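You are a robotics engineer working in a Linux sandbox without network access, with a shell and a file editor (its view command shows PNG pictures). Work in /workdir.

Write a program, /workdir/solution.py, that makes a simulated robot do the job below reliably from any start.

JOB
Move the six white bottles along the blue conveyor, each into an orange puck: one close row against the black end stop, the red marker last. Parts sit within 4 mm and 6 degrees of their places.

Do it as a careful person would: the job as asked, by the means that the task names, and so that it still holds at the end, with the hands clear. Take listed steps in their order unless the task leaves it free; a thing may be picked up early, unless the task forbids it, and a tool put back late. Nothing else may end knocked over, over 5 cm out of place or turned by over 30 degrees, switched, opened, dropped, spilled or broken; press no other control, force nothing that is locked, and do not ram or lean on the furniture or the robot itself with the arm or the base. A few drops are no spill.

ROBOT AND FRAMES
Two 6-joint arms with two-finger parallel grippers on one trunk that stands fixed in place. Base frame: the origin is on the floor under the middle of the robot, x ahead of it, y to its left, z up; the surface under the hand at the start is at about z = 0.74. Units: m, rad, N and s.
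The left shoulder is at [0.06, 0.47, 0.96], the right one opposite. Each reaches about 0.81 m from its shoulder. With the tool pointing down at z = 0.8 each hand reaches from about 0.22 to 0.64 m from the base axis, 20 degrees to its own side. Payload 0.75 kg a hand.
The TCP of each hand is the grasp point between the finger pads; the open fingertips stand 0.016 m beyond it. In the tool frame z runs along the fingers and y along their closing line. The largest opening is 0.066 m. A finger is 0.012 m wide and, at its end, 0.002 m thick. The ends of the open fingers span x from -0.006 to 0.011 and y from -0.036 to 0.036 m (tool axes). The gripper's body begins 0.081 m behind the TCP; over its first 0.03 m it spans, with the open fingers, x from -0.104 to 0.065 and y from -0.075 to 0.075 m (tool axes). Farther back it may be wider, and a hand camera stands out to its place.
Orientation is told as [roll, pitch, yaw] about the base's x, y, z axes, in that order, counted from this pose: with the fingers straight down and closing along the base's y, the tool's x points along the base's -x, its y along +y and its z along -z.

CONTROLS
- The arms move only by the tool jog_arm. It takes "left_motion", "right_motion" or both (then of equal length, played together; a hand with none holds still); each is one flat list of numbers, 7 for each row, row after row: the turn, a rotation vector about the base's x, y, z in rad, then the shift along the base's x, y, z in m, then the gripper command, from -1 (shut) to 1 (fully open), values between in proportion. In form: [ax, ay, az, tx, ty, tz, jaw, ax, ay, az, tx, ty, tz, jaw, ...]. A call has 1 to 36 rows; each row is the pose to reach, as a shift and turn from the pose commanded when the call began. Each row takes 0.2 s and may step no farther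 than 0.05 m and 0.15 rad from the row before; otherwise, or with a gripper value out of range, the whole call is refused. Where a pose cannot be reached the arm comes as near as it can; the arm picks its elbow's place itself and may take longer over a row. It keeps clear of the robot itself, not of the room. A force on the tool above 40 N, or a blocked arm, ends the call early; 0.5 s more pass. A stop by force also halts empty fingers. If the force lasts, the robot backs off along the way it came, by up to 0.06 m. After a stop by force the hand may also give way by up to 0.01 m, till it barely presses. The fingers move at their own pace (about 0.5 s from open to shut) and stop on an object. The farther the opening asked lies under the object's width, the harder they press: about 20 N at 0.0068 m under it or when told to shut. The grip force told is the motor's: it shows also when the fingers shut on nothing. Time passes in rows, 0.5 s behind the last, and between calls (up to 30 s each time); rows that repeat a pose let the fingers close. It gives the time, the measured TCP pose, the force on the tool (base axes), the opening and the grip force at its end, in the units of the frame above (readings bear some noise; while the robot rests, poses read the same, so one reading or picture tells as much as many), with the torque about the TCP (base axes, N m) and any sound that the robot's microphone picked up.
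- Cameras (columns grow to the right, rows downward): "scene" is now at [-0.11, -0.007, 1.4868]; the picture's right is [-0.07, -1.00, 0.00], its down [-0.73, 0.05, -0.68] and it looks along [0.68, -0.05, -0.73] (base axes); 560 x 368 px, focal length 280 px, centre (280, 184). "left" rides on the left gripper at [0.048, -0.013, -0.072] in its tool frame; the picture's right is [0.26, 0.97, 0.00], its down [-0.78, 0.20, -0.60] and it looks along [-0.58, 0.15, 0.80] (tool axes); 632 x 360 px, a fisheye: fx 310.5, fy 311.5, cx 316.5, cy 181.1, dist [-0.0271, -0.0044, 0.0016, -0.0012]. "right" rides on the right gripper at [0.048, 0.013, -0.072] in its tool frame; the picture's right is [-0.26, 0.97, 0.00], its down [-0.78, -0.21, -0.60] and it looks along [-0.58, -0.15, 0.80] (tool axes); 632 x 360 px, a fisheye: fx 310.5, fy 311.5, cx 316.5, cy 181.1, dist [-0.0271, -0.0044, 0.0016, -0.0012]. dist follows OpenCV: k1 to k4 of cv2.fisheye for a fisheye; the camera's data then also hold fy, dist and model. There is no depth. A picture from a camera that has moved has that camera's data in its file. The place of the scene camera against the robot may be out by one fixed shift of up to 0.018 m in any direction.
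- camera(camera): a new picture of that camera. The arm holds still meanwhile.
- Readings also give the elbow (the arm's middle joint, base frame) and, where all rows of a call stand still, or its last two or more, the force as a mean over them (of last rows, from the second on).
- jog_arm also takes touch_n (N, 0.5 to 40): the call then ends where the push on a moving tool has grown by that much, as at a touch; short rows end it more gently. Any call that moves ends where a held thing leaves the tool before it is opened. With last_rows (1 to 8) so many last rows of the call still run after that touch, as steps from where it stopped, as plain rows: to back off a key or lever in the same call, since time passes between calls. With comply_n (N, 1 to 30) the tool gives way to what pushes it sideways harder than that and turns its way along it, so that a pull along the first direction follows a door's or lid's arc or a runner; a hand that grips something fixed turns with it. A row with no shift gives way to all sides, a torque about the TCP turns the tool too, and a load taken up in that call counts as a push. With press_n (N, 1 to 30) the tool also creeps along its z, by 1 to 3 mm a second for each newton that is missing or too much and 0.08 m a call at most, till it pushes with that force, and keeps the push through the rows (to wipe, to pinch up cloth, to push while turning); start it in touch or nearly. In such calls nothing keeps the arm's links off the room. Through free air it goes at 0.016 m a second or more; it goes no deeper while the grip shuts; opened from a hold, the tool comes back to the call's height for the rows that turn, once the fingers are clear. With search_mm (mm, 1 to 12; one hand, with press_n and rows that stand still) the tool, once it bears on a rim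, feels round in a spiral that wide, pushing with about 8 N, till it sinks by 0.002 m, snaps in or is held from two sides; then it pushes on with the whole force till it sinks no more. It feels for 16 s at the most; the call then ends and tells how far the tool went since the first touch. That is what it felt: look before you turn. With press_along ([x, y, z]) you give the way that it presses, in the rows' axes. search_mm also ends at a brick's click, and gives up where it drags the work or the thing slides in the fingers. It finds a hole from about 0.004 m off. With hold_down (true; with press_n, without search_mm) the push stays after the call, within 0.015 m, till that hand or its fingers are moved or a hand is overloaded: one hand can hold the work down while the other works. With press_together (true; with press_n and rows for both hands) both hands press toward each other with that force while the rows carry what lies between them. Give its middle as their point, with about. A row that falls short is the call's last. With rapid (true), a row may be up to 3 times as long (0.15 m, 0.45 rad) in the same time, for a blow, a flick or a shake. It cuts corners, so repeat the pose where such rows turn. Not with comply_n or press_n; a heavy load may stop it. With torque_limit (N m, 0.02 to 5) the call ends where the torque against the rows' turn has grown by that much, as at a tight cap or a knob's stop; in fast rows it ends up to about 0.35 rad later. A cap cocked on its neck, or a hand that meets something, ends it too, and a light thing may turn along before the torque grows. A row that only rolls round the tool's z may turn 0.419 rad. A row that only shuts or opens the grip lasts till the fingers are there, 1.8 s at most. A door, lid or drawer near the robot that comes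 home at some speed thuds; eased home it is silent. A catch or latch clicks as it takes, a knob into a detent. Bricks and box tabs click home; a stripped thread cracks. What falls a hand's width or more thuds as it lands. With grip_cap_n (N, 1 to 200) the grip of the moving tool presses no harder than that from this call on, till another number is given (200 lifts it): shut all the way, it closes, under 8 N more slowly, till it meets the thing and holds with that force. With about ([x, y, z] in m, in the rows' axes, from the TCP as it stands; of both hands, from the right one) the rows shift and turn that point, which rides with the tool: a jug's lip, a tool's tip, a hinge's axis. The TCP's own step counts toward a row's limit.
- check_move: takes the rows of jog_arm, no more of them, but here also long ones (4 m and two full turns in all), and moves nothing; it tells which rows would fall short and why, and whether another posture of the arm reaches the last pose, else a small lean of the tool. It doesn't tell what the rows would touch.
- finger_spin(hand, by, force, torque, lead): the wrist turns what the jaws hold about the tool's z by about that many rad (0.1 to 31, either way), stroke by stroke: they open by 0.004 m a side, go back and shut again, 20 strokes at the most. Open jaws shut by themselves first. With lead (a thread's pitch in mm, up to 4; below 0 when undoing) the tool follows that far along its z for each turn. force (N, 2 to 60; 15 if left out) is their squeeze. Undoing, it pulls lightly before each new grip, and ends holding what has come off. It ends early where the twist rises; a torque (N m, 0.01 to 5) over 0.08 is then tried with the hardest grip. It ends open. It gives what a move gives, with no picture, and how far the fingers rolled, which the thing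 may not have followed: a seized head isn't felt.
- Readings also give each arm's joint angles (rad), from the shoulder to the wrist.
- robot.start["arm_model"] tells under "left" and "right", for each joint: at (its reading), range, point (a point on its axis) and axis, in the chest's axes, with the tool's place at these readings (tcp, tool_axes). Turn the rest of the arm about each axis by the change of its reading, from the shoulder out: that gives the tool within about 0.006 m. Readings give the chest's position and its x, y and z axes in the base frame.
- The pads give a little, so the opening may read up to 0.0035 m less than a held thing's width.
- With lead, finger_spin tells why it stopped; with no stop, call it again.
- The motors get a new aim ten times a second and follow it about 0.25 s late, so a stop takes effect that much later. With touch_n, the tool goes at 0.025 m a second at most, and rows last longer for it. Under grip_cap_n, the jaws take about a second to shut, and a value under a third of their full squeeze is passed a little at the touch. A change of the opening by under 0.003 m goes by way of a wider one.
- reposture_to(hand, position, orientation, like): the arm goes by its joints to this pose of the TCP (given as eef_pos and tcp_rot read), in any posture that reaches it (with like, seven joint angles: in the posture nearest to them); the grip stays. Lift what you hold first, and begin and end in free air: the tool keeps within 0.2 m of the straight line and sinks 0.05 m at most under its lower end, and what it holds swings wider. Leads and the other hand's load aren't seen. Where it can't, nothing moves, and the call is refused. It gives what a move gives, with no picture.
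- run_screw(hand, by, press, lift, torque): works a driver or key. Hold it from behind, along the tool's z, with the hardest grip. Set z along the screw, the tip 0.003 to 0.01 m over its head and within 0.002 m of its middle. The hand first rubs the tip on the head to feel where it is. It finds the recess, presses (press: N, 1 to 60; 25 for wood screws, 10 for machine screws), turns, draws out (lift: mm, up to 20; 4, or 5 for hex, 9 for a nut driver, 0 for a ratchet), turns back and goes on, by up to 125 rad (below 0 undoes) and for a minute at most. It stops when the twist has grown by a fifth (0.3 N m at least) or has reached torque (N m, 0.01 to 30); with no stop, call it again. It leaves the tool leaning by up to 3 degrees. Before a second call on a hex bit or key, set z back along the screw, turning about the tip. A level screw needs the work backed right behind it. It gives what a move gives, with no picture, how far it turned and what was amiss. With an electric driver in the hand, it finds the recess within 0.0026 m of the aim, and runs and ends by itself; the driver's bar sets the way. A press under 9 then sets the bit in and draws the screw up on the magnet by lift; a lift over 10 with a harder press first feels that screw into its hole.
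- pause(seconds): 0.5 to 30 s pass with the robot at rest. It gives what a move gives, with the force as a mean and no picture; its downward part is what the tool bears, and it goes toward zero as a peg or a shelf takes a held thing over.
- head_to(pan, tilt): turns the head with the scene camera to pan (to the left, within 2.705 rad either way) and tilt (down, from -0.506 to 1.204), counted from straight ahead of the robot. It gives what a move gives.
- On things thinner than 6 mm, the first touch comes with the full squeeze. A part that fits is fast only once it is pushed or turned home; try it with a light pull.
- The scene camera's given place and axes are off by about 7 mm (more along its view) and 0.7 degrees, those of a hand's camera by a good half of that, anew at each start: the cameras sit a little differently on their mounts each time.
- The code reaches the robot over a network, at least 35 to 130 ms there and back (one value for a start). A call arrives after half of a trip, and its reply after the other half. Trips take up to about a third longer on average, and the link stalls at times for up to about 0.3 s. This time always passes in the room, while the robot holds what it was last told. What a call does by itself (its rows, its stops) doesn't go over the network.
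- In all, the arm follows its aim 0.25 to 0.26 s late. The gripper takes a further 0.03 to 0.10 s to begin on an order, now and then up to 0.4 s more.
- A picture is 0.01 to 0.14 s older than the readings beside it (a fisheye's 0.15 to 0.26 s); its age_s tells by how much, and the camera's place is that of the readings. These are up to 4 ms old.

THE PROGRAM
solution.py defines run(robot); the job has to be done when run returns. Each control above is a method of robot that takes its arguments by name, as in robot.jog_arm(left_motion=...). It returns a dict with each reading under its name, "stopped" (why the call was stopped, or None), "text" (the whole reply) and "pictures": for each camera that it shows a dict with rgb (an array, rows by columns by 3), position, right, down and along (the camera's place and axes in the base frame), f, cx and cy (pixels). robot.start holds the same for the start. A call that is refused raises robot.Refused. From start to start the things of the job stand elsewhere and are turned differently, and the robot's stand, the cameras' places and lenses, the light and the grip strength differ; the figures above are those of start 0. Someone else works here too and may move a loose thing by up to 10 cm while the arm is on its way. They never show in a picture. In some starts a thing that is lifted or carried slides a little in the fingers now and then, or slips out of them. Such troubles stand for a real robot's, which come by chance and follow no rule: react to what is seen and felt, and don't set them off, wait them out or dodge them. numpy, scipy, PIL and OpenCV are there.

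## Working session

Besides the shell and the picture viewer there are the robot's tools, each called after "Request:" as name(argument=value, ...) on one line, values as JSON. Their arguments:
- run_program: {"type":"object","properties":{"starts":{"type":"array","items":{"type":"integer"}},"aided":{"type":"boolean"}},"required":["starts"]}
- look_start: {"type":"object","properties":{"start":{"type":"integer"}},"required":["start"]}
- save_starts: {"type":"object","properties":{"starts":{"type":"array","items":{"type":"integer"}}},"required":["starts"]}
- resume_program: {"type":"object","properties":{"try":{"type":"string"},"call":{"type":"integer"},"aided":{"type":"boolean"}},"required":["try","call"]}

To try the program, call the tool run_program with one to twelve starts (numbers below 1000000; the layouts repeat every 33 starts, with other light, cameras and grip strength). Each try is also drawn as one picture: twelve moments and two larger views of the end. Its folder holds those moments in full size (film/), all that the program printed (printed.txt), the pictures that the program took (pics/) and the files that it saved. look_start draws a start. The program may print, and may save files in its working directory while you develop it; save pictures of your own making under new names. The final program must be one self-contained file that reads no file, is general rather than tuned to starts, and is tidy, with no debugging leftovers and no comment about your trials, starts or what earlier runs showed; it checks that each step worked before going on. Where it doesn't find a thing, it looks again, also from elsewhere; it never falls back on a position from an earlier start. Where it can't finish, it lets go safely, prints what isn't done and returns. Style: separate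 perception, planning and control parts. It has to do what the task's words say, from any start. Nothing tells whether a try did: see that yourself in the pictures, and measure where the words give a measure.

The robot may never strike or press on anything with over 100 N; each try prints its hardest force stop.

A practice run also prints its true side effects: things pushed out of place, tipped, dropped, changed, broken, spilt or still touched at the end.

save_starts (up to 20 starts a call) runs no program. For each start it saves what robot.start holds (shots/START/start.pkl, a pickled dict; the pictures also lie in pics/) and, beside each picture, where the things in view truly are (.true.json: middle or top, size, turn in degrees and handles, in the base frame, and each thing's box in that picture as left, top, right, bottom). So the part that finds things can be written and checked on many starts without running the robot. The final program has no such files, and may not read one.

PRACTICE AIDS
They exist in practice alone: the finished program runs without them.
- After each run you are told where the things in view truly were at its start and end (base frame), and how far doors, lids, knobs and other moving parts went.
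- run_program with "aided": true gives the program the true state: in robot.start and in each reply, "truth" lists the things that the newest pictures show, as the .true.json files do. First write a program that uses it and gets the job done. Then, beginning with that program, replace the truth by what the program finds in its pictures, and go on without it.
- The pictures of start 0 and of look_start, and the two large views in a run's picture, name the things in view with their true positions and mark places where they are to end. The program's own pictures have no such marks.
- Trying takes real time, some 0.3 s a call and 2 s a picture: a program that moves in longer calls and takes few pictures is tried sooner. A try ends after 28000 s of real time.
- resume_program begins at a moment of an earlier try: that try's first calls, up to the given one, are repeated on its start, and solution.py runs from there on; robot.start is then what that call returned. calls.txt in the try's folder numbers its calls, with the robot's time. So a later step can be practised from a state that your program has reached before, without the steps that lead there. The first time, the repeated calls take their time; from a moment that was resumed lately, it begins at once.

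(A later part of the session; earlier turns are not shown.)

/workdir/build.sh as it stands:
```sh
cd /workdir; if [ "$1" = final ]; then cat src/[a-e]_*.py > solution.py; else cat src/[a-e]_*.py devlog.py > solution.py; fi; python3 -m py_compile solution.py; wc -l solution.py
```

```bash
cd /workdir && cat src/d_ctrl.py
```

```text
# ======================================================================================
# Control: moving soft arms precisely, and the skills built on that
# ======================================================================================


class Trouble(Exception):
    """A step did not work; the job takes stock and goes on from what it finds."""


def droop(hand, joints, loaded):
    """How far each joint sags under gravity, and how far friction makes it trail its aim."""
    _, fore, tool = links(hand, joints)
    outward = about_z(joints[0])[:, 0]
    wrist = tool.p - WRIST_TO_TCP * tool.R[:, 2]
    elbow_out, wrist_out, tool_out = (np.array([fore.p, wrist, tool.p]) - SHOULDER[hand]) @ outward
    torque = np.cross(tool.p - wrist, -UP)
    load = 0.0035 * loaded
    sag = np.array([0.0, 0.0163 * elbow_out + 0.0192 * wrist_out + (0.0158 + load) * tool_out,
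                    0.0295 * (wrist_out - elbow_out) + (0.0046 + load) * (tool_out - elbow_out),
                    0.045 * torque @ fore.R[:, 2], 0.037 * torque @ (fore.R @ about_z(joints[3]))[:, 1], 0.0])
    return sag, np.array([0.0046, 0.62 * abs(sag[1]), 0.008, 0.002, 0.0016, 0.0044])


class Arm:
    """Drives one arm so that its tool truly gets to the poses asked, in spite of sag and friction."""

    def __init__(self, robot, world, hand):
        self.robot, self.world, self.hand = robot, world, hand
        self.aim, self.aim_known = None, False
        self.opening = self.free_opening = MAX_OPENING
        self.reply = robot.start

    def take(self, reply):
        self.reply = reply
        self.world.note(reply)

    @property
    def tool(self):
        return self.world.tool(self.hand)

    @property
    def joints(self):
        return self.world.joints[self.hand]

    def call(self, control, **arguments):
        try:
            self.take(getattr(self.robot, control)(**arguments))
        except self.robot.Refused as refusal:
            raise Trouble(f"a move of the {self.hand} arm was refused: {refusal}") from None
        if self.reply["stopped"]:
            self.aim, self.aim_known = self.aim_for(self.joints), False
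            raise Trouble(f"the {self.hand} arm {self.reply['stopped']}")

    def reposture(self, pose):
        """Go by the joints to a pose as the motors read it; afterwards the commanded pose is known."""
        angles = Rotation.from_matrix(pose.R @ TOOL_DOWN).as_euler("xyz")
        self.call("reposture_to", hand=self.hand, position=pose.p.tolist(), orientation=angles.tolist(),
                  like=np.insert(inverse(self.hand, pose), 2, 0.0).tolist())
        self.aim, self.aim_known = pose, True

    def aim_for(self, joints, way=0.0):
        """The command that brings the joints to these readings, each coming the way given."""
        sag, play = droop(self.hand, joints, any(thing.holder == self.hand for thing in self.world.things))
        return forward(self.hand, joints - sag + play * way)

    def send(self, aims):
        steps, last = [], self.aim
        for aim in aims:
            steps += straight(last, aim, 0.036)
            last = aim
        for first in range(0, len(steps), 36):
            part = steps[first:first + 36]
            rows = [np.r_[self.aim.turn_to(aim), aim.p - self.aim.p, 2 * self.opening / MAX_OPENING - 1] for aim in part]
            self.call("jog_arm", **{self.hand + "_motion": np.concatenate(rows).tolist()})
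            self.aim = part[-1]

    def steer(self, course):
        """Take the joints through the readings given, leading each by its friction."""
        aims, last, way = [], self.joints, np.zeros(6)
        for joints in course:
            moving = np.abs(joints - last) > 0.0015
            way[moving] = np.sign(joints - last)[moving]
            last = np.where(moving, joints, last)
            aims.append(self.aim_for(joints, way))
        self.send(aims + aims[-1:])

    def follow(self, poses):
        self.steer([self.world.joints_for(self.hand, pose, LONGEST_SPAN) for pose in poses])

    def move(self, *corners, step=0.012):
        """Go straight through the poses given."""
        self.follow(resampled([self.tool, *corners], step))

    def travel(self, goal, load=None):
        """Go to the goal over whatever lies between."""
        self.follow(transit(self.world, self.hand, goal, load))

    def swing(self, point, shift):
        """Shift a point of the tool a little sideways by the wrist alone, whose joints answer the most finely."""
        wrist, weights, here = np.eye(6)[3:5], np.array([1.0, 1.0, 0.4]), self.tool @ point
        slopes = 1e5 * weights * [self.world.tool_at(self.hand, self.joints + 1e-5 * axis) @ point - here for axis in wrist]
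        change = np.linalg.solve(slopes @ slopes.T + 0.03 ** 2 * np.eye(2), slopes @ (weights * shift))
        self.steer([self.joints + change @ wrist])

    def settle(self, goal, point, tolerance, height_tolerance):
        """Nudge a point of the tool to where the goal has it. Gives what is left."""
        for attempt in range(4):
            error = goal @ point - self.tool @ point
            if abs(error[2]) > height_tolerance or sideways(error) > 0.005:
                self.move(goal.shifted(np.clip(0.15 * attempt * error, -0.002, 0.002)))
            elif sideways(error) > tolerance * (1 + 0.25 * attempt):
                self.swing(point, error)
        return goal @ point - self.tool @ point

    def set_opening(self, opening):
        self.opening = min(opening, MAX_OPENING)
        self.send([self.aim] * 3)

    def holds(self, thing):
        return abs(self.world.opening[self.hand] + 0.001 - GRIP_WIDTH[thing.kind]) < 0.004


class Hands:
    """Looking, picking up and setting down, each with its checks."""

    def __init__(self, robot):
        self.robot, self.world = robot, World(robot.start)
        self.arms = {hand: Arm(robot, self.world, hand) for hand in HANDS}
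        self.active = None

    def picture(self, camera):
        return Picture(self.robot.camera(camera=camera)["pictures"][camera])

    def look(self, camera):
        self.world.observe(camera, self.picture(camera))

    def use(self, hand):
        """Give one arm the workspace."""
        if self.active not in (None, hand):
            self.arms[self.active].travel(rest_pose(self.active))
        self.active = hand
        return self.arms[hand]

    def park(self):
        """Take both arms out of the scene camera's view."""
        for hand in sorted(HANDS, key=lambda hand: hand != self.active):
            arm, pose = self.arms[hand], park_pose(hand)
            if arm.aim is None or self.world.belt.base is None:
                arm.reposture(pose)
            elif length(arm.tool.p - pose.p) > 0.05:
                self.active = hand
                arm.travel(pose)
        self.active = None

    def overview(self, pan=0.0, tilt=0.8):
        self.park()
        self.robot.head_to(pan=pan, tilt=tilt)
        self.robot.pause(seconds=0.5)
        self.look("scene")

    def view(self, hand, spot, swing, distance):
        """Look at a spot with a hand's camera, if that can get there."""
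        pose = plan_view(self.world, hand, spot, swing, distance)
        if pose:
            self.use(hand).travel(pose)
            self.look(hand)

    def watch(self):
        """Look with the active hand until nothing in view moves any more."""
        world = self.world
        for _ in range(4):
            before = {thing: world.pose(thing).p for thing in world.standing()}
            self.robot.pause(seconds=0.5)
            self.look(self.active)
            if all(thing in before and length(world.pose(thing).p - before[thing]) < 0.002 for thing in world.standing()):
                return

    def pick(self, thing, hand, grip):
        arm, world, kind = self.use(hand), self.world, thing.kind
        arm.opening = arm.free_opening = APPROACH_OPENING[kind]
        expected = world.pose(thing).p
        arm.travel(stand_off(gripping(kind, expected, grip)))
        self.look(hand)
        standing = world.pose(thing)
        if not thing.confirmed or length(standing.p - expected) > 0.009:
            world.doubt(thing, sliding(0.005))
            raise Trouble(f"{thing.name} is not where it was")
        goal = gripping(kind, standing.p, grip)
        arm.move(backed_off(goal, 0.026), goal, step=0.009)
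        if length(goal @ PAD - arm.tool @ PAD) > 0.008 or length(arm.settle(goal, PAD, 0.0018, 0.003)) > 0.005:
            world.doubt(thing, sliding(0.005))
            raise Trouble(f"the fingers did not get round {thing.name}")
        arm.set_opening(0.0)
        if not arm.holds(thing):
            world.doubt(thing, sliding(0.01))
            raise Trouble(f"the fingers missed {thing.name}")
        own = arm.tool.inverse() @ standing
        own = own.shifted((0, -(own @ (UP * GRIP_HEIGHT[kind]))[1], 0))
        world.attach(thing, hand, own, held_doubt(0.001, 0.008) + (0, 0.0002, 0, 0.005, 0, 0.005))

    def holding(self, thing, foot, grip):
        """The tool's pose at which the held thing stands upright at the foot."""
        own, axes = self.world.own_pose(thing), tool_axes(grip.heading, grip.tilt)
        axes = turn(np.cross(axes @ own.R[:, 2], UP)) @ axes
        return Pose(foot - axes @ own.p, axes)

    def hover(self, thing, site, grip):
        """Take the held thing over its site, and measure both."""
        arm, world = self.arms[thing.holder], self.world
        for _ in range(3):
            arm.travel(self.holding(thing, site.foot() + UP * (site.rim + 0.013), grip), thing)
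            if not arm.holds(thing):
                raise Trouble(f"{thing.name} has left the fingers")
            world.observe_load(thing, self.picture(arm.hand))
            if not thing.confirmed:
                continue
            if (site.puck and site.puck.missing) or not world.has_room(thing, site.foot(), 0.003):
                raise Trouble(f"the place for {thing.name} has changed")
            pose = world.pose(thing)
            if sideways(pose.p - site.foot()) < 0.007 and pose.lean() < 0.09:
                return
        raise Trouble(f"{thing.name} sits badly in the fingers")

    def guide(self, thing, grip, *feet, step):
        """Take the held thing's foot through the points given."""
        self.arms[thing.holder].move(*(self.holding(thing, foot, grip) for foot in feet), step=step)

    def centre(self, thing, grip, foot):
        """Bring the held thing's foot exactly over a point."""
        self.arms[thing.holder].settle(self.holding(thing, foot, grip), self.world.own_pose(thing).p, 0.0009, 0.0035)

    def thread(self, thing, site, grip):
        """Bring the held thing's foot in below the rim round its site."""
        for offset in [np.zeros(3)] * 2 + list(ring(0.0018, 0.0, np.radians([0, 180, 90, 270]))):
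            self.hover(thing, site, grip)
            foot = site.foot() + offset
            self.guide(thing, grip, foot + UP * (site.rim + 0.005), step=0.005)
            self.centre(thing, grip, foot + UP * (site.rim + 0.005))
            self.guide(thing, grip, foot + UP * 0.35 * site.rim, step=0.003)
            if self.world.pose(thing).p[2] < foot[2] + 0.7 * site.rim:
                return
        raise Trouble(f"{thing.name} does not go in")

    def slide_home(self, thing, site, grip):
        """Slide the held thing to the site's end, just over the floor, and measure that it is there."""
        world = self.world
        start, end = world.pose(thing).p, site.end() + UP * 0.002
        self.guide(thing, grip, (*start[:2], end[2] + 0.002), end, step=0.004)
        world.push_row(site.pushed, world.pose(thing).p)
        if site.puck:
            world.nest(thing, site.puck)
        if thing.kind != "puck":
            world.observe_load(thing, self.picture(thing.holder))
        self.centre(thing, grip, site.end() + UP * 0.001)

    def set_down(self, thing, site, grip):
        """Lower the held thing at the site and leave it there."""
        if site.rim:
            self.thread(thing, site, grip)
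            self.slide_home(thing, site, grip)
        else:
            self.hover(thing, site, grip)
            self.guide(thing, grip, site.foot() + UP * 0.003, step=0.005)
            self.guide(thing, grip, self.world.pose(thing).p * (1, 1, 0) + UP * (site.foot()[2] - 0.0015), step=0.005)
        self.release(thing, site)

    def release(self, thing, site):
        """Let go, draw back and see that the thing stands."""
        arm, world = self.arms[thing.holder], self.world
        here, floor = world.pose(thing).p, site.end()[2]
        if here[2] > floor + 0.008:
            raise Trouble(f"{thing.name} rests on something")
        arm.free_opening = RELEASE_OPENING[thing.kind]
        arm.set_opening(arm.free_opening)
        world.put(thing, Pose((*here[:2], floor)), sliding(0.002))
        if site.puck:
            world.nest(thing, site.puck)
        arm.move(stand_off(arm.tool))
        self.look(arm.hand)
        if not thing.confirmed:
            world.doubt(thing, sliding(0.005))
            raise Trouble(f"{thing.name} is not seen where it was set down")

    def get_clear(self):
        """Back the active hand away from whatever it has met, and see how things stand."""
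        arm, world, load = self.arms[self.active], self.world, self.world.load()
        self.robot.pause(seconds=0.5)
        arm.set_opening(arm.opening)
        if load and arm.holds(load):
            arm.move(arm.tool.shifted(UP * 0.035))
        else:
            if load:
                foot = world.pose(load).p
                world.put(load, Pose((*foot[:2], BELT_Z if abs(world.lane(foot)[0]) < RAIL_INNER else TABLE_Z)), sliding(0.02))
                load.missing = True
            arm.set_opening(max(arm.free_opening, world.opening[arm.hand]))
            arm.move(backed_off(arm.tool, 0.035))
        if not arm.aim_known:
            arm.reposture(arm.aim_for(arm.joints).shifted(UP * 0.01))
        if not world.load():
            self.watch()

    def put_away(self):
        """Stand the held thing on a free spot of the table."""
        load = self.world.load()
        plan = plan_put_away(self.world, load, load.holder)
        if plan is None:
            raise Trouble(f"there is no room to set {load.name} down")
        self.set_down(load, *plan)
```

```bash
cd /workdir && cat src/e_job.py devlog.py
```

```text
# ======================================================================================
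# The job
# ======================================================================================

BATCH = 3
PLACE_TOLERANCE = 0.0025
PUCK_SHORTFALLS = (0.0015, 0.01, 0.02, 0.03, 0.045)
MAX_TROUBLES = 25
MAX_CORRECTIONS = 4
HEAD_POSES = ((0.0, 0.8), (0.0, 0.95), (0.25, 0.7), (-0.25, 0.7))


class Job:
    """Decides each next carry from how things stand, so that it can go on after any trouble."""

    def __init__(self, robot):
        self.robot, self.hands = robot, Hands(robot)
        self.world = self.hands.world
        self.corrections = 0
        self.checked = False

    def lane(self, thing):
        return self.world.lane(self.world.pose(thing).p)

    def on_belt(self, things):
        standing = [thing for thing in self.world.standing() if thing in things and self.lane(thing)[2] > -0.02]
        return sorted(standing, key=lambda thing: self.lane(thing)[1])

    def row(self):
        """The pucks that stand in line behind the stop."""
        pucks = self.on_belt(self.world.pucks)
        return [puck for index, puck in enumerate(pucks) if self.lane(puck)[1] < slot(index) + 0.07]

    def lost(self):
        return [thing for thing in self.world.things if thing.base is None or thing.missing]

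    def misplacement(self, thing, index):
        return sideways(self.lane(thing) - (0.0, slot(index), 0.0))

    # Looking.

    def survey(self):
        hands, world = self.hands, self.world
        for pan, tilt in HEAD_POSES:
            if world.belt.base is None:
                hands.overview(pan, tilt)
        if world.belt.base is None:
            raise Trouble("the conveyor is not to be seen")
        belt = world.pose(world.belt)
        middle = np.array([belt.p[0] - 0.13, 0.04, TABLE_Z])
        for hand, side, own_end in (("left", 1, (belt @ (-0.03, 0.66, 0.0), 0.5, 0.24)), ("right", -1, (belt @ (0.0, 0.03, 0.0), -1.2, 0.2))):
            for along, swing in ((0.04, -0.4), (0.0, 0.2), (0.15, -0.8), (-0.08, -0.2)):
                if hand not in world.aligned:
                    hands.view(hand, middle + (0, side * along, 0), side * swing, 0.28)
            if hand not in world.aligned:
                raise Trouble(f"the {hand} camera and the scene camera do not agree")
            hands.view(hand, *own_end)

    def search(self):
        """Look for whatever is unaccounted for, from more and more places."""
        hands, world = self.hands, self.world
        belt = world.pose(world.belt)
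        last_seen = [(world.pose(thing).p, swing, 0.26) for thing in self.lost() if thing.base is not None for swing in (0.5, -0.7)]
        lane = [(belt @ (0.0, along, 0.03), 0.0, 0.24) for along in (0.75, 0.55, 0.3, 0.1)]
        table = [(belt @ (-0.17, along, TABLE_Z - BELT_Z), 0.0, 0.3) for along in (0.0, 0.2, 0.4, 0.6, 0.8)]
        for view in last_seen + [None] + lane + table:
            if not self.lost():
                return
            if view:
                hands.view(nearer_hand(view[0]), *view)
            else:
                hands.overview()

    def check_row(self):
        """Measure the finished row afresh."""
        world = self.world
        for thing in self.on_belt(world.things):
            world.doubt(thing, sliding(0.001))
        for index in (5.5, 3.5, 1.5, 0):
            self.hands.view("right", world.pose(world.belt) @ (0.0, slot(index), 0.04), -0.3, 0.17)
        self.checked = True

    # Carrying.

    def bring(self, thing, sites):
        """Carry a thing to one of the sites, or half way for the other hand."""
        carry = plan_route(self.world, thing, sites)
        if carry is None:
            raise Trouble(f"{thing.name} is out of reach")
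        self.checked = False
        self.hands.pick(thing, carry.hand, carry.source)
        self.hands.set_down(thing, carry.site, carry.target)

    def spare(self, things, used):
        """The next of these things to take: from the table if one is there, and as near the stop as may be."""
        free = [thing for thing in self.world.standing() if thing in things and thing not in used]
        if not free:
            raise Trouble(f"a {things[0].kind} is not to be found")
        start = SHOULDER["right"]
        return min(free, key=lambda thing: length(self.world.pose(thing).p - start) + (self.lane(thing)[2] > -0.02))

    def step(self):
        """Do the next piece of the job, three pucks and three bottles at a time. False once none is left."""
        world, row = self.world, self.row()
        bottles = [world.bottle_in(puck) for puck in row]
        empty = [puck for puck, bottle in zip(row, bottles) if not bottle]
        if len(row) < min(BOTTLES, (len(row) - len(empty)) // BATCH * BATCH + BATCH):
            self.bring(self.spare(world.pucks, row), row_sites(world, row, PUCK_SHORTFALLS))
        elif empty:
            self.bring(self.spare(world.bottles, bottles), [puck_site(world, row, empty[0])])
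        elif not self.on_belt([world.marker]) or self.misplacement(world.marker, BOTTLES) > 0.02:
            self.bring(self.spare([world.marker], []), row_sites(world, row, (0.0,)))
        elif not self.checked:
            self.check_row()
        else:
            return self.correct(row, bottles)
        return True

    def correct(self, row, bottles):
        """Shift a piece of the finished row that is off its place. False if none is, or it is no use trying again."""
        world, pieces = self.world, [*zip(row, bottles), (world.marker, world.marker)]
        off = [index for index, piece in enumerate(pieces) if any(self.misplacement(part, index) > PLACE_TOLERANCE for part in piece)]
        if not off or self.corrections == MAX_CORRECTIONS:
            return False
        self.corrections += 1
        crowded = [index for index in off if self.lane(pieces[index][0])[1] < slot(index)]
        index = crowded[-1] if crowded else off[0]
        thing = pieces[index][1]
        site = puck_site(world, row, row[index]) if index < BOTTLES else row_sites(world, row, (0.0,))[0]
        shift = plan_shift(world, thing, site)
        if shift is None:
            raise Trouble(f"{thing.name} is out of reach")
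        self.checked = False
        self.hands.pick(thing, shift.hand, shift.source)
        self.hands.slide_home(thing, site, shift.target)
        self.hands.release(thing, site)
        return True

    def recover(self):
        if self.hands.active:
            self.hands.get_clear()
        if self.world.load():
            self.hands.put_away()

    def work(self):
        surveyed, troubled = False, False
        for _ in range(MAX_TROUBLES):
            try:
                if troubled:
                    self.recover()
                if not surveyed:
                    self.survey()
                    surveyed = True
                self.search()
                while self.step():
                    self.search()
                return
            except Trouble as trouble:
                print(f"Trouble: {trouble}")
                troubled = True

    def run(self):
        for hand in HANDS:
            self.world.observe_fingers(hand, Picture(self.robot.start["pictures"][hand]))
        self.work()
        self.hands.park()


def run(robot):
    Job(robot).run()


# ---- development wrapper
import pickle, time, traceback
LOG = []
_print = print
_out = open('out.txt', 'w')
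def print(*a): _print(*a, file=_out, flush=True)
def _slim(r):
    r = dict(r); r.pop('text', None)
    if r.get('pictures'):
        r['pictures'] = {c: dict(p, rgb=cv2.imencode('.png', np.ascontiguousarray(p['rgb']))[1].tobytes()) for c, p in r['pictures'].items()}
    return r
class Logged:
    def __init__(s, robot):
        s._r = robot; s.start = robot.start; s.Refused = robot.Refused; s.truth = robot.start.get('truth'); s.n = 0
        LOG.append(('start', {}, _slim(robot.start)))
    def __getattr__(s, name):
        def call(**kw):
            s.n += 1
            try:
                r = getattr(s._r, name)(**kw)
            except s.Refused as e:
                LOG.append((name, kw, str(e))); raise
            LOG.append((name, kw, _slim(r)))
            s.truth = r.get('truth')
            if r.get('stopped'): print('   STOPPED', s.n, r['stopped'])
            return r
        return call
_KIND = {'orange puck': 'puck', 'white bottle': 'bottle', 'red lot marker': 'marker'}
def mm(v): return np.round(np.asarray(v) * 1000, 1).tolist()
def true_of(robot, world, thing):
    c = [x for x in robot.truth or [] if _KIND.get(x['name']) == thing.kind]
    p = world.pose(thing) @ (UP * HEIGHT[thing.kind] / 2)
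    if not c: return 'est %s' % mm(p)
    x = min(c, key=lambda x: length(p - x['centre']))
    return 'true %s t%s err %s' % ([round(v * 1000) for v in x['centre']], x['tilt'], mm(p - x['centre']))
def _wrap(owner, name, after, before=None):
    f = owner[name] if isinstance(owner, dict) else getattr(owner, name)
    def g(*a, **k):
        b = before(*a, **k) if before else None
        r = f(*a, **k)
        after(r, b, *a, **k)
        return r
    if isinstance(owner, dict): owner[name] = g
    else: setattr(owner, name, g)
_R = {}
def _st(w): return ''.join('-' if t.base is None else 'C' if t.confirmed else 'M' if t.missing else '.' for t in w.things)
def _obs(r, b, w, cam, pic):
    print('  ', _R['r'].n, 'look', cam, _st(w), mm(w.pose(w.belt).p[:2]) if w.belt.base is not None else None)
_wrap(World, 'observe', _obs)
_wrap(globals(), 'plan_route', lambda r, b, w, t, foot: print(_R['r'].n, t.name, mm(w.pose(t).p), '->', r and (r.hand, mm(r.site.foot()), mm(r.site.end())[1], round(float(r.cost), 2), np.degrees([r.source.heading, r.target.heading, r.target.tilt]).round().tolist())))
def _held(w): return next((t for t in w.things if t.holder), None)
def _tr(w): return true_of(_R['r'], w, _held(w)) if _held(w) else ''
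_wrap(Arm, 'settle', lambda r, b, a, goal, point, *_: print('   settle', b[1], mm(r), a.robot.n - b[0], _tr(a.world)), lambda a, goal, point, *_: (a.robot.n, mm(goal @ point - a.tool @ point)))
_wrap(Hands, 'pick', lambda r, b, h, t, hand, g: print('   gripped', h.world.opening[hand], h.arms[hand].reply[hand + '_grasp_force'], _tr(h.world)))
_wrap(World, 'observe_load', lambda r, b, w, t, pic: print('   held', t.confirmed, 'shift', mm(w.own_pose(t).p - b.p), 'turn', np.degrees(b.turn_to(w.own_pose(t))).round(1).tolist(), 'lean %.1f' % np.degrees(w.pose(t).lean()), _tr(w)), lambda w, t, pic: w.own_pose(t))
_wrap(Hands, 'guide', lambda r, b, h, t, g, *feet, **_: print('   guide', mm(h.world.pose(t).p - feet[-1]), _tr(h.world), h.arms[t.holder].reply[t.holder + '_wrist_force']))
_wrap(Hands, 'release', lambda r, b, h, t, site: print('   placed', true_of(h.robot, h.world, t), 'off', mm(h.world.pose(t).p - site.end())))
_wrap(globals(), 'plan_shift', lambda r, b, w, t, site: print(_R['r'].n, 'SHIFT', t.name, r and (r.hand, round(float(r.cost), 2))))
_wrap(Job, 'check_row', lambda r, b, j: print('   ROW', [mm(j.lane(t)[:2] - (0, slot(k))) for k, t in enumerate(j.row() + [j.world.marker])], [mm(j.lane(t)[:2] - (0, slot(k))) for k, t in enumerate(j.on_belt(j.world.bottles))]))
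_run = run
def run(robot):
    t0 = time.time()
    try:
        _R['r'] = Logged(robot); _run(_R['r'])
    except Exception:
        print(traceback.format_exc())
    finally:
        print('sim', next(l[2]['time_s'] for l in LOG[::-1] if isinstance(l[2], dict) and 'time_s' in l[2]), 'calls', len(LOG), 'pictures', sum(l[0] == 'camera' for l in LOG), 'real', round(time.time() - t0), 'cpu', round(time.process_time()))
        if type(robot).__name__ != 'Replay': pickle.dump(LOG, open('log.pkl', 'wb'))
        _out.close(); _print('done')
```

```bash
cd /workdir && sh build.sh && cp -r src src_012
```

```text
1812 solution.py
```

Request:
run_program(starts=[13,5,15,16,17,1,3,8], aided=true)

```text
start 13: the program ran to its end; ended at 603 s after 312 calls; force stops 0; side effects: none; picture: runs/012_start13/film.png
truly, at the start (base frame, m): orange puck middle [0.325, -0.205, 0.754], turned 139.0 degrees; white bottle middle [0.564, 0.132, 0.85], turned 132.0 degrees; orange puck middle [0.336, -0.042, 0.754], turned -104.0 degrees; white bottle middle [0.558, 0.204, 0.85], turned 105.0 degrees; orange puck middle [0.442, -0.027, 0.754], turned -2.0 degrees; white bottle middle [0.566, 0.289, 0.85], turned -60.0 degrees; orange puck middle [0.433, 0.041, 0.754], turned -86.0 degrees; white bottle middle [0.564, 0.341, 0.85], turned -112.0 degrees; orange puck middle [0.336, 0.049, 0.754], turned 12.0 degrees; white bottle middle [0.565, 0.393, 0.85], turned -90.0 degrees; orange puck middle [0.432, 0.13, 0.754], turned 95.0 degrees; white bottle middle [0.567, 0.445, 0.85], turned -61.0 degrees; red lot marker middle [0.329, 0.198, 0.788], turned -131.0 degrees
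truly, at the end (base frame, m): orange puck middle [0.565, -0.315, 0.816], turned 174.0 degrees; white bottle middle [0.565, -0.316, 0.856], turned 62.0 degrees; orange puck middle [0.566, -0.265, 0.816], turned -107.0 degrees; white bottle middle [0.567, -0.265, 0.856], turned 28.0 degrees; orange puck middle [0.565, -0.215, 0.816], turned -93.0 degrees; white bottle middle [0.564, -0.215, 0.856], turned -104.0 degrees; orange puck middle [0.566, -0.114, 0.816], turned -102.0 degrees; white bottle middle [0.566, -0.166, 0.856], turned -178.0 degrees; orange puck middle [0.565, -0.165, 0.816], turned -92.0 degrees; white bottle middle [0.567, -0.114, 0.856], turned -148.0 degrees; orange puck middle [0.565, -0.064, 0.816], turned 80.0 degrees; white bottle middle [0.565, -0.065, 0.856], turned -155.0 degrees; red lot marker middle [0.566, -0.015, 0.85], turned -100.0 degrees; leaflet middle [0.769, 0.013, 0.873], turned -75.0 degrees
done

start 5: the program ran to its end; ended at 1110 s after 657 calls; force stops 0; side effects: none; picture: runs/012_start5/film.png
truly, at the start (base frame, m): orange puck middle [0.328, -0.246, 0.754], turned 24.0 degrees; white bottle middle [0.567, 0.135, 0.85], turned -62.0 degrees; orange puck middle [0.493, -0.184, 0.754], turned -81.0 degrees; white bottle middle [0.564, 0.187, 0.85], turned -53.0 degrees; orange puck middle [0.341, 0.046, 0.754], turned -147.0 degrees; white bottle middle [0.566, 0.239, 0.85], turned -60.0 degrees; orange puck middle [0.415, -0.079, 0.754], turned -114.0 degrees; white bottle middle [0.564, 0.291, 0.85], turned -112.0 degrees; orange puck middle [0.497, 0.041, 0.754], turned -73.0 degrees; white bottle middle [0.565, 0.343, 0.85], turned -90.0 degrees; orange puck middle [0.419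, 0.178, 0.754], turned 20.0 degrees; white bottle middle [0.567, 0.395, 0.85], turned -61.0 degrees; red lot marker middle [0.451, 0.257, 0.788], turned -172.0 degrees; leaflet middle [0.744, -0.065, 0.873], turned -94.0 degrees
truly, at the end (base frame, m): orange puck middle [0.565, -0.364, 0.816], turned 56.0 degrees; white bottle middle [0.565, -0.364, 0.856], turned -113.0 degrees; orange puck middle [0.566, -0.314, 0.816], turned -138.0 degrees; white bottle middle [0.565, -0.314, 0.856], turned -111.0 degrees; orange puck middle [0.566, -0.212, 0.816], turned 106.0 degrees; white bottle middle [0.565, -0.264, 0.856], turned -105.0 degrees; orange puck middle [0.565, -0.264, 0.816], turned -120.0 degrees; white bottle middle [0.566, -0.212, 0.856], turned -174.0 degrees; orange puck middle [0.567, -0.162, 0.816], turned -141.0 degrees; white bottle middle [0.567, -0.163, 0.856], turned -141.0 degrees; orange puck middle [0.563, -0.113, 0.816], turned -32.0 degrees; white bottle middle [0.564, -0.113, 0.856], turned -107.0 degrees; red lot marker middle [0.565, -0.062, 0.85], turned 108.0 degrees; leaflet middle [0.744, -0.065, 0.873], turned -94.0 degrees
done

start 15: the program ran to its end; ended at 634 s after 334 calls; force stops 0; side effects: none; picture: runs/012_start15/film.png
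truly, at the start (base frame, m): orange puck middle [0.414, -0.268, 0.754], turned 166.0 degrees; white bottle middle [0.567, 0.135, 0.85], turned -62.0 degrees; orange puck middle [0.477, -0.17, 0.754], turned 33.0 degrees; white bottle middle [0.564, 0.187, 0.85], turned -53.0 degrees; orange puck middle [0.501, -0.072, 0.754], turned -38.0 degrees; white bottle middle [0.566, 0.239, 0.85], turned -60.0 degrees; orange puck middle [0.415, 0.0, 0.754], turned 85.0 degrees; white bottle middle [0.564, 0.291, 0.85], turned -112.0 degrees; orange puck middle [0.502, 0.059, 0.754], turned -68.0 degrees; white bottle middle [0.565, 0.343, 0.85], turned -90.0 degrees; orange puck middle [0.335, 0.058, 0.754], turned 159.0 degrees; white bottle middle [0.567, 0.395, 0.85], turned -61.0 degrees; red lot marker middle [0.482, 0.189, 0.788], turned -154.0 degrees
truly, at the end (base frame, m): orange puck middle [0.564, -0.365, 0.816], turned -151.0 degrees; white bottle middle [0.565, -0.365, 0.856], turned -115.0 degrees; orange puck middle [0.565, -0.316, 0.816], turned 39.0 degrees; white bottle middle [0.566, -0.315, 0.856], turned -120.0 degrees; orange puck middle [0.565, -0.213, 0.816], turned -83.0 degrees; white bottle middle [0.566, -0.265, 0.856], turned -126.0 degrees; orange puck middle [0.565, -0.265, 0.816], turned -4.0 degrees; white bottle middle [0.565, -0.214, 0.856], turned -158.0 degrees; orange puck middle [0.565, -0.114, 0.816], turned -123.0 degrees; white bottle middle [0.565, -0.164, 0.856], turned -157.0 degrees; orange puck middle [0.565, -0.164, 0.816], turned 141.0 degrees; white bottle middle [0.564, -0.114, 0.856], turned -115.0 degrees; red lot marker middle [0.564, -0.064, 0.85], turned 135.0 degrees; leaflet middle [0.733, 0.011, 0.873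], turned -89.0 degrees
done

start 16: the program ran to its end; ended at 612 s after 327 calls; force stops 0; side effects: none; picture: runs/012_start16/film.png
truly, at the start (base frame, m): orange puck middle [0.452, -0.264, 0.754], turned 116.0 degrees; white bottle middle [0.567, 0.135, 0.85], turned -62.0 degrees; orange puck middle [0.355, -0.189, 0.754], turned 154.0 degrees; white bottle middle [0.564, 0.187, 0.85], turned -53.0 degrees; orange puck middle [0.45, -0.109, 0.754], turned -4.0 degrees; white bottle middle [0.566, 0.239, 0.85], turned -60.0 degrees; orange puck middle [0.309, -0.053, 0.754], turned -153.0 degrees; white bottle middle [0.564, 0.291, 0.85], turned -112.0 degrees; orange puck middle [0.407, 0.079, 0.754], turned 100.0 degrees; white bottle middle [0.565, 0.343, 0.85], turned -90.0 degrees; orange puck middle [0.443, 0.279, 0.754], turned 174.0 degrees; white bottle middle [0.567, 0.395, 0.85], turned -61.0 degrees; red lot marker middle [0.333, 0.247, 0.788], turned -83.0 degrees
truly, at the end (base frame, m): orange puck middle [0.565, -0.314, 0.816], turned 135.0 degrees; white bottle middle [0.566, -0.365, 0.856], turned -123.0 degrees; orange puck middle [0.565, -0.364, 0.816], turned -178.0 degrees; white bottle middle [0.565, -0.315, 0.856], turned -122.0 degrees; orange puck middle [0.566, -0.213, 0.816], turned 33.0 degrees; white bottle middle [0.565, -0.264, 0.856], turned -139.0 degrees; orange puck middle [0.565, -0.264, 0.816], turned -159.0 degrees; white bottle middle [0.565, -0.213, 0.856], turned 171.0 degrees; orange puck middle [0.565, -0.162, 0.816], turned 7.0 degrees; white bottle middle [0.565, -0.163, 0.856], turned -147.0 degrees; orange puck middle [0.565, -0.113, 0.816], turned 139.0 degrees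; white bottle middle [0.565, -0.113, 0.856], turned -118.0 degrees; red lot marker middle [0.565, -0.063, 0.85], turned -136.0 degrees
done

start 17: the program ran to its end; ended at 714 s after 374 calls; force stops 0; side effects: none; picture: runs/012_start17/film.png
truly, at the start (base frame, m): orange puck middle [0.354, -0.179, 0.754], turned 67.0 degrees; white bottle middle [0.568, 0.223, 0.85], turned -17.0 degrees; orange puck middle [0.43, -0.087, 0.754], turned -165.0 degrees; white bottle middle [0.564, 0.287, 0.85], turned -53.0 degrees; orange puck middle [0.437, 0.025, 0.754], turned 48.0 degrees; white bottle middle [0.566, 0.339, 0.85], turned -60.0 degrees; orange puck middle [0.315, 0.124, 0.754], turned -61.0 degrees; white bottle middle [0.564, 0.391, 0.85], turned -112.0 degrees; orange puck middle [0.504, 0.182, 0.754], turned -124.0 degrees; white bottle middle [0.565, 0.443, 0.85], turned -90.0 degrees; orange puck middle [0.467, 0.33, 0.754], turned -139.0 degrees; white bottle middle [0.567, 0.495, 0.85], turned -61.0 degrees; red lot marker middle [0.336, 0.361, 0.788], turned -67.0 degrees
truly, at the end (base frame, m): orange puck middle [0.565, -0.264, 0.816], turned 95.0 degrees; white bottle middle [0.565, -0.265, 0.856], turned -82.0 degrees; orange puck middle [0.565, -0.213, 0.816], turned -166.0 degrees; white bottle middle [0.565, -0.214, 0.856], turned -99.0 degrees; orange puck middle [0.566, -0.163, 0.816], turned -45.0 degrees; white bottle middle [0.566, -0.163, 0.856], turned -117.0 degrees; orange puck middle [0.218, 0.115, 0.754], turned -63.0 degrees; white bottle middle [0.564, 0.391, 0.85], turned -112.0 degrees; orange puck middle [0.504, 0.182, 0.754], turned -124.0 degrees; white bottle middle [0.565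, 0.443, 0.85], turned -90.0 degrees; orange puck middle [0.467, 0.33, 0.754], turned -139.0 degrees; white bottle middle [0.567, 0.495, 0.85], turned -61.0 degrees; red lot marker middle [0.336, 0.361, 0.788], turned -67.0 degrees
done

start 1: the program ran to its end; ended at 2206 s after 1209 calls; force stops 0; side effects: none; picture: runs/012_start1/film.png
truly, at the start (base frame, m): orange puck middle [0.406, -0.251, 0.754], turned -39.0 degrees; white bottle middle [0.617, 0.185, 0.85], turned -62.0 degrees; orange puck middle [0.426, -0.167, 0.754], turned -19.0 degrees; white bottle middle [0.614, 0.237, 0.85], turned -53.0 degrees; orange puck middle [0.445, -0.036, 0.754], turned -7.0 degrees; white bottle middle [0.616, 0.289, 0.85], turned -60.0 degrees; orange puck middle [0.534, 0.03, 0.754], turned 135.0 degrees; white bottle middle [0.614, 0.341, 0.85], turned -112.0 degrees; orange puck middle [0.486, 0.13, 0.754], turned 41.0 degrees; white bottle middle [0.615, 0.393, 0.85], turned -90.0 degrees; orange puck middle [0.386, 0.091, 0.754], turned -94.0 degrees; white bottle middle [0.617, 0.445, 0.85], turned -61.0 degrees; red lot marker middle [0.409, 0.254, 0.788], turned 175.0 degrees
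truly, at the end (base frame, m): orange puck middle [0.615, -0.315, 0.816], turned 6.0 degrees; white bottle middle [0.615, -0.315, 0.856], turned -103.0 degrees; orange puck middle [0.615, -0.265, 0.816], turned -92.0 degrees; white bottle middle [0.614, -0.266, 0.856], turned -113.0 degrees; orange puck middle [0.615, -0.215, 0.816], turned -68.0 degrees; white bottle middle [0.615, -0.215, 0.856], turned -91.0 degrees; orange puck middle [0.616, -0.114, 0.816], turned 123.0 degrees; white bottle middle [0.787, 0.309, 0.758], turned -89.0 degrees; orange puck middle [0.614, -0.02, 0.816], turned 8.0 degrees; white bottle middle [0.613, -0.165, 0.856], turned -178.0 degrees; orange puck middle [0.613, -0.165, 0.816], turned -167.0 degrees; white bottle middle [0.617, -0.115, 0.856], turned -102.0 degrees; red lot marker middle [0.409, 0.254, 0.788], turned 175.0 degrees
done

start 3: the program ran to its end; ended at 639 s after 338 calls; force stops 0; side effects: none; picture: runs/012_start3/film.png
truly, at the start (base frame, m): orange puck middle [0.456, -0.248, 0.754], turned 26.0 degrees; white bottle middle [0.617, 0.185, 0.85], turned -62.0 degrees; orange puck middle [0.542, -0.11, 0.754], turned -5.0 degrees; white bottle middle [0.614, 0.237, 0.85], turned -53.0 degrees; orange puck middle [0.481, -0.007, 0.754], turned 1.0 degrees; white bottle middle [0.616, 0.289, 0.85], turned -60.0 degrees; orange puck middle [0.36, 0.04, 0.754], turned -4.0 degrees; white bottle middle [0.614, 0.341, 0.85], turned -112.0 degrees; orange puck middle [0.489, 0.112, 0.754], turned -36.0 degrees; white bottle middle [0.615, 0.393, 0.85], turned -90.0 degrees; orange puck middle [0.393, 0.213, 0.754], turned 169.0 degrees; white bottle middle [0.617, 0.445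, 0.85], turned -61.0 degrees; red lot marker middle [0.495, 0.305, 0.788], turned -36.0 degrees
truly, at the end (base frame, m): orange puck middle [0.615, -0.315, 0.816], turned 72.0 degrees; white bottle middle [0.616, -0.315, 0.856], turned -112.0 degrees; orange puck middle [0.613, -0.214, 0.816], turned -65.0 degrees; white bottle middle [0.616, -0.264, 0.856], turned -153.0 degrees; orange puck middle [0.617, -0.164, 0.816], turned -45.0 degrees; white bottle middle [0.614, -0.215, 0.856], turned -131.0 degrees; orange puck middle [0.616, -0.264, 0.816], turned -24.0 degrees; white bottle middle [0.617, -0.163, 0.856], turned -162.0 degrees; orange puck middle [0.615, -0.113, 0.816], turned -68.0 degrees; white bottle middle [0.615, -0.114, 0.856], turned -178.0 degrees; orange puck middle [0.615, -0.063, 0.816], turned 151.0 degrees; white bottle middle [0.615, -0.064, 0.856], turned -143.0 degrees; red lot marker middle [0.616, -0.013, 0.85], turned -77.0 degrees
done

start 8: the program ran to its end; ended at 596 s after 310 calls; force stops 0; side effects: none; picture: runs/012_start8/film.png
truly, at the start (base frame, m): orange puck middle [0.474, -0.22, 0.754], turned -69.0 degrees; white bottle middle [0.617, 0.185, 0.85], turned -62.0 degrees; orange puck middle [0.334, -0.026, 0.754], turned -94.0 degrees; white bottle middle [0.614, 0.237, 0.85], turned -53.0 degrees; orange puck middle [0.425, -0.082, 0.754], turned 76.0 degrees; white bottle middle [0.616, 0.289, 0.85], turned -60.0 degrees; orange puck middle [0.484, 0.049, 0.754], turned 43.0 degrees; white bottle middle [0.614, 0.341, 0.85], turned -112.0 degrees; orange puck middle [0.402, 0.145, 0.754], turned 165.0 degrees; white bottle middle [0.615, 0.393, 0.85], turned -90.0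 degrees; orange puck middle [0.428, 0.317, 0.754], turned -144.0 degrees; white bottle middle [0.622, 0.465, 0.85], turned -81.0 degrees; red lot marker middle [0.522, 0.192, 0.788], turned 36.0 degrees
truly, at the end (base frame, m): orange puck middle [0.615, -0.314, 0.816], turned -25.0 degrees; white bottle middle [0.615, -0.315, 0.856], turned -121.0 degrees; orange puck middle [0.613, -0.264, 0.816], turned -108.0 degrees; white bottle middle [0.614, -0.264, 0.856], turned -114.0 degrees; orange puck middle [0.614, -0.214, 0.816], turned 76.0 degrees; white bottle middle [0.615, -0.214, 0.856], turned -89.0 degrees; orange puck middle [0.615, -0.164, 0.816], turned -40.0 degrees; white bottle middle [0.615, -0.163, 0.856], turned -159.0 degrees; orange puck middle [0.614, -0.114, 0.816], turned 94.0 degrees; white bottle middle [0.614, -0.113, 0.856], turned 178.0 degrees; orange puck middle [0.613, -0.064, 0.816], turned -171.0 degrees; white bottle middle [0.613, -0.065, 0.856], turned -174.0 degrees; red lot marker middle [0.616, -0.015, 0.85], turned 47.0 degrees; leaflet middle [0.794, 0.045, 0.873], turned -82.0 degrees
done
```

```bash
cd /workdir; for k in 13 5 15 16 17 1 3 8; do echo "== $k"; grep -E "Trouble|ROW|SHIFT|STOPPED|Error|^sim" runs/012_start$k/out.txt | uniq -c; done
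```

```text
== 13
      1    ROW [[0.5, 0.1], [0.7, 0.3], [-0.5, 0.3], [0.1, 0.0], [1.1, 1.5], [-0.1, 0.7], [1.7, 0.0]] [[1.0, -0.6], [2.1, 0.3], [-0.2, 0.1], [1.2, -0.5], [2.3, 1.3], [0.6, 0.2]]
      1 UnboundLocalError: cannot access local variable 'world' where it is not associated with a value
      1 sim 603.2 calls 313 pictures 78 real 837 cpu 97
== 5
      1    STOPPED 185 stopped in row 16 (right hand): the held thing left the tool; the commanded pose is now the measured one
      1 Trouble: the right arm stopped in row 16 (right hand): the held thing left the tool; the commanded pose is now the measured one
      1    STOPPED 202 stopped in row 8 (left hand): the held thing left the tool; the commanded pose is now the measured one
      1 Trouble: the left arm stopped in row 8 (left hand): the held thing left the tool; the commanded pose is now the measured one
      1    STOPPED 216 stopped in row 9 (left hand): the held thing left the tool; the commanded pose is now the measured one
      1 Trouble: the left arm stopped in row 9 (left hand): the held thing left the tool; the commanded pose is now the measured one
      3 Trouble: a puck is not to be found
      2 Trouble: bottle 6 does not go in
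      1    ROW [[0.0, 0.9], [0.2, 0.8], [-0.1, 0.6], [0.4, 2.0], [1.3, 1.0], [-2.4, 0.1], [-0.6, 1.9]] [[0.5, 0.5], [0.3, 0.7], [0.2, 0.0], [1.2, 1.3], [2.5, 0.4], [-1.4, -0.0]]
      1 UnboundLocalError: cannot access local variable 'world' where it is not associated with a value
      1 sim 1109.9 calls 658 pictures 160 real 1458 cpu 174
== 15
      1 Trouble: puck 5 is not where it was
      1    ROW [[-0.8, -0.2], [-0.1, -0.4], [-0.1, 0.2], [-0.8, 1.0], [-0.5, 0.7], [-1.0, 0.0], [-1.4, -0.2]] [[0.2, 0.1], [0.9, 0.2], [0.8, -0.3], [0.1, 0.6], [-0.2, 0.3], [-0.9, -0.2]]
      1 UnboundLocalError: cannot access local variable 'world' where it is not associated with a value
      1 sim 634.0 calls 335 pictures 82 real 876 cpu 101
== 16
      1    ROW [[0.1, 0.8], [-0.8, 0.4], [-0.4, 0.6], [0.3, 1.0], [-0.2, 2.1], [-0.6, 1.7], [0.6, 1.6]] [[1.0, 0.2], [0.2, -0.3], [0.6, -0.5], [0.8, 0.8], [0.5, 1.2], [0.2, 0.9]]
      1 UnboundLocalError: cannot access local variable 'world' where it is not associated with a value
      1 sim 611.9 calls 328 pictures 79 real 842 cpu 91
== 17
      1 Trouble: puck 2 is not where it was
     13 Trouble: the fingers did not get round puck 2
      1 Trouble: puck 2 is not where it was
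     10 Trouble: the fingers did not get round puck 2
      1 sim 714.1 calls 375 pictures 87 real 993 cpu 198
== 1
      1    STOPPED 186 stopped in row 11 (left hand): the held thing left the tool; the commanded pose is now the measured one
      1 Trouble: the left arm stopped in row 11 (left hand): the held thing left the tool; the commanded pose is now the measured one
     24 Trouble: a bottle is not to be found
      1 sim 2206.2 calls 1210 pictures 419 real 2629 cpu 427
== 3
      1 Trouble: puck 3 is not where it was
      1    ROW [[0.2, -0.6], [0.6, 0.6], [-1.8, 0.0], [1.5, 0.7], [-0.1, 1.3], [-0.1, 0.9], [0.7, 1.1]] [[1.2, -0.7], [1.1, 0.1], [-0.8, -0.7], [2.6, 0.9], [0.7, 0.4], [0.2, 0.1]]
      1 UnboundLocalError: cannot access local variable 'world' where it is not associated with a value
      1 sim 639.2 calls 339 pictures 82 real 895 cpu 102
== 8
      1    ROW [[-0.1, 0.2], [-1.5, 0.4], [-0.7, -0.3], [-0.3, 0.1], [-1.3, 0.1], [-1.9, -0.5], [1.2, -1.3]] [[0.3, -0.0], [-0.6, 0.1], [0.4, -0.4], [0.2, 0.5], [-0.3, -0.0], [-1.9, -1.2]]
      1 UnboundLocalError: cannot access local variable 'world' where it is not associated with a value
      1 sim 596.2 calls 311 pictures 76 real 842 cpu 95
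```

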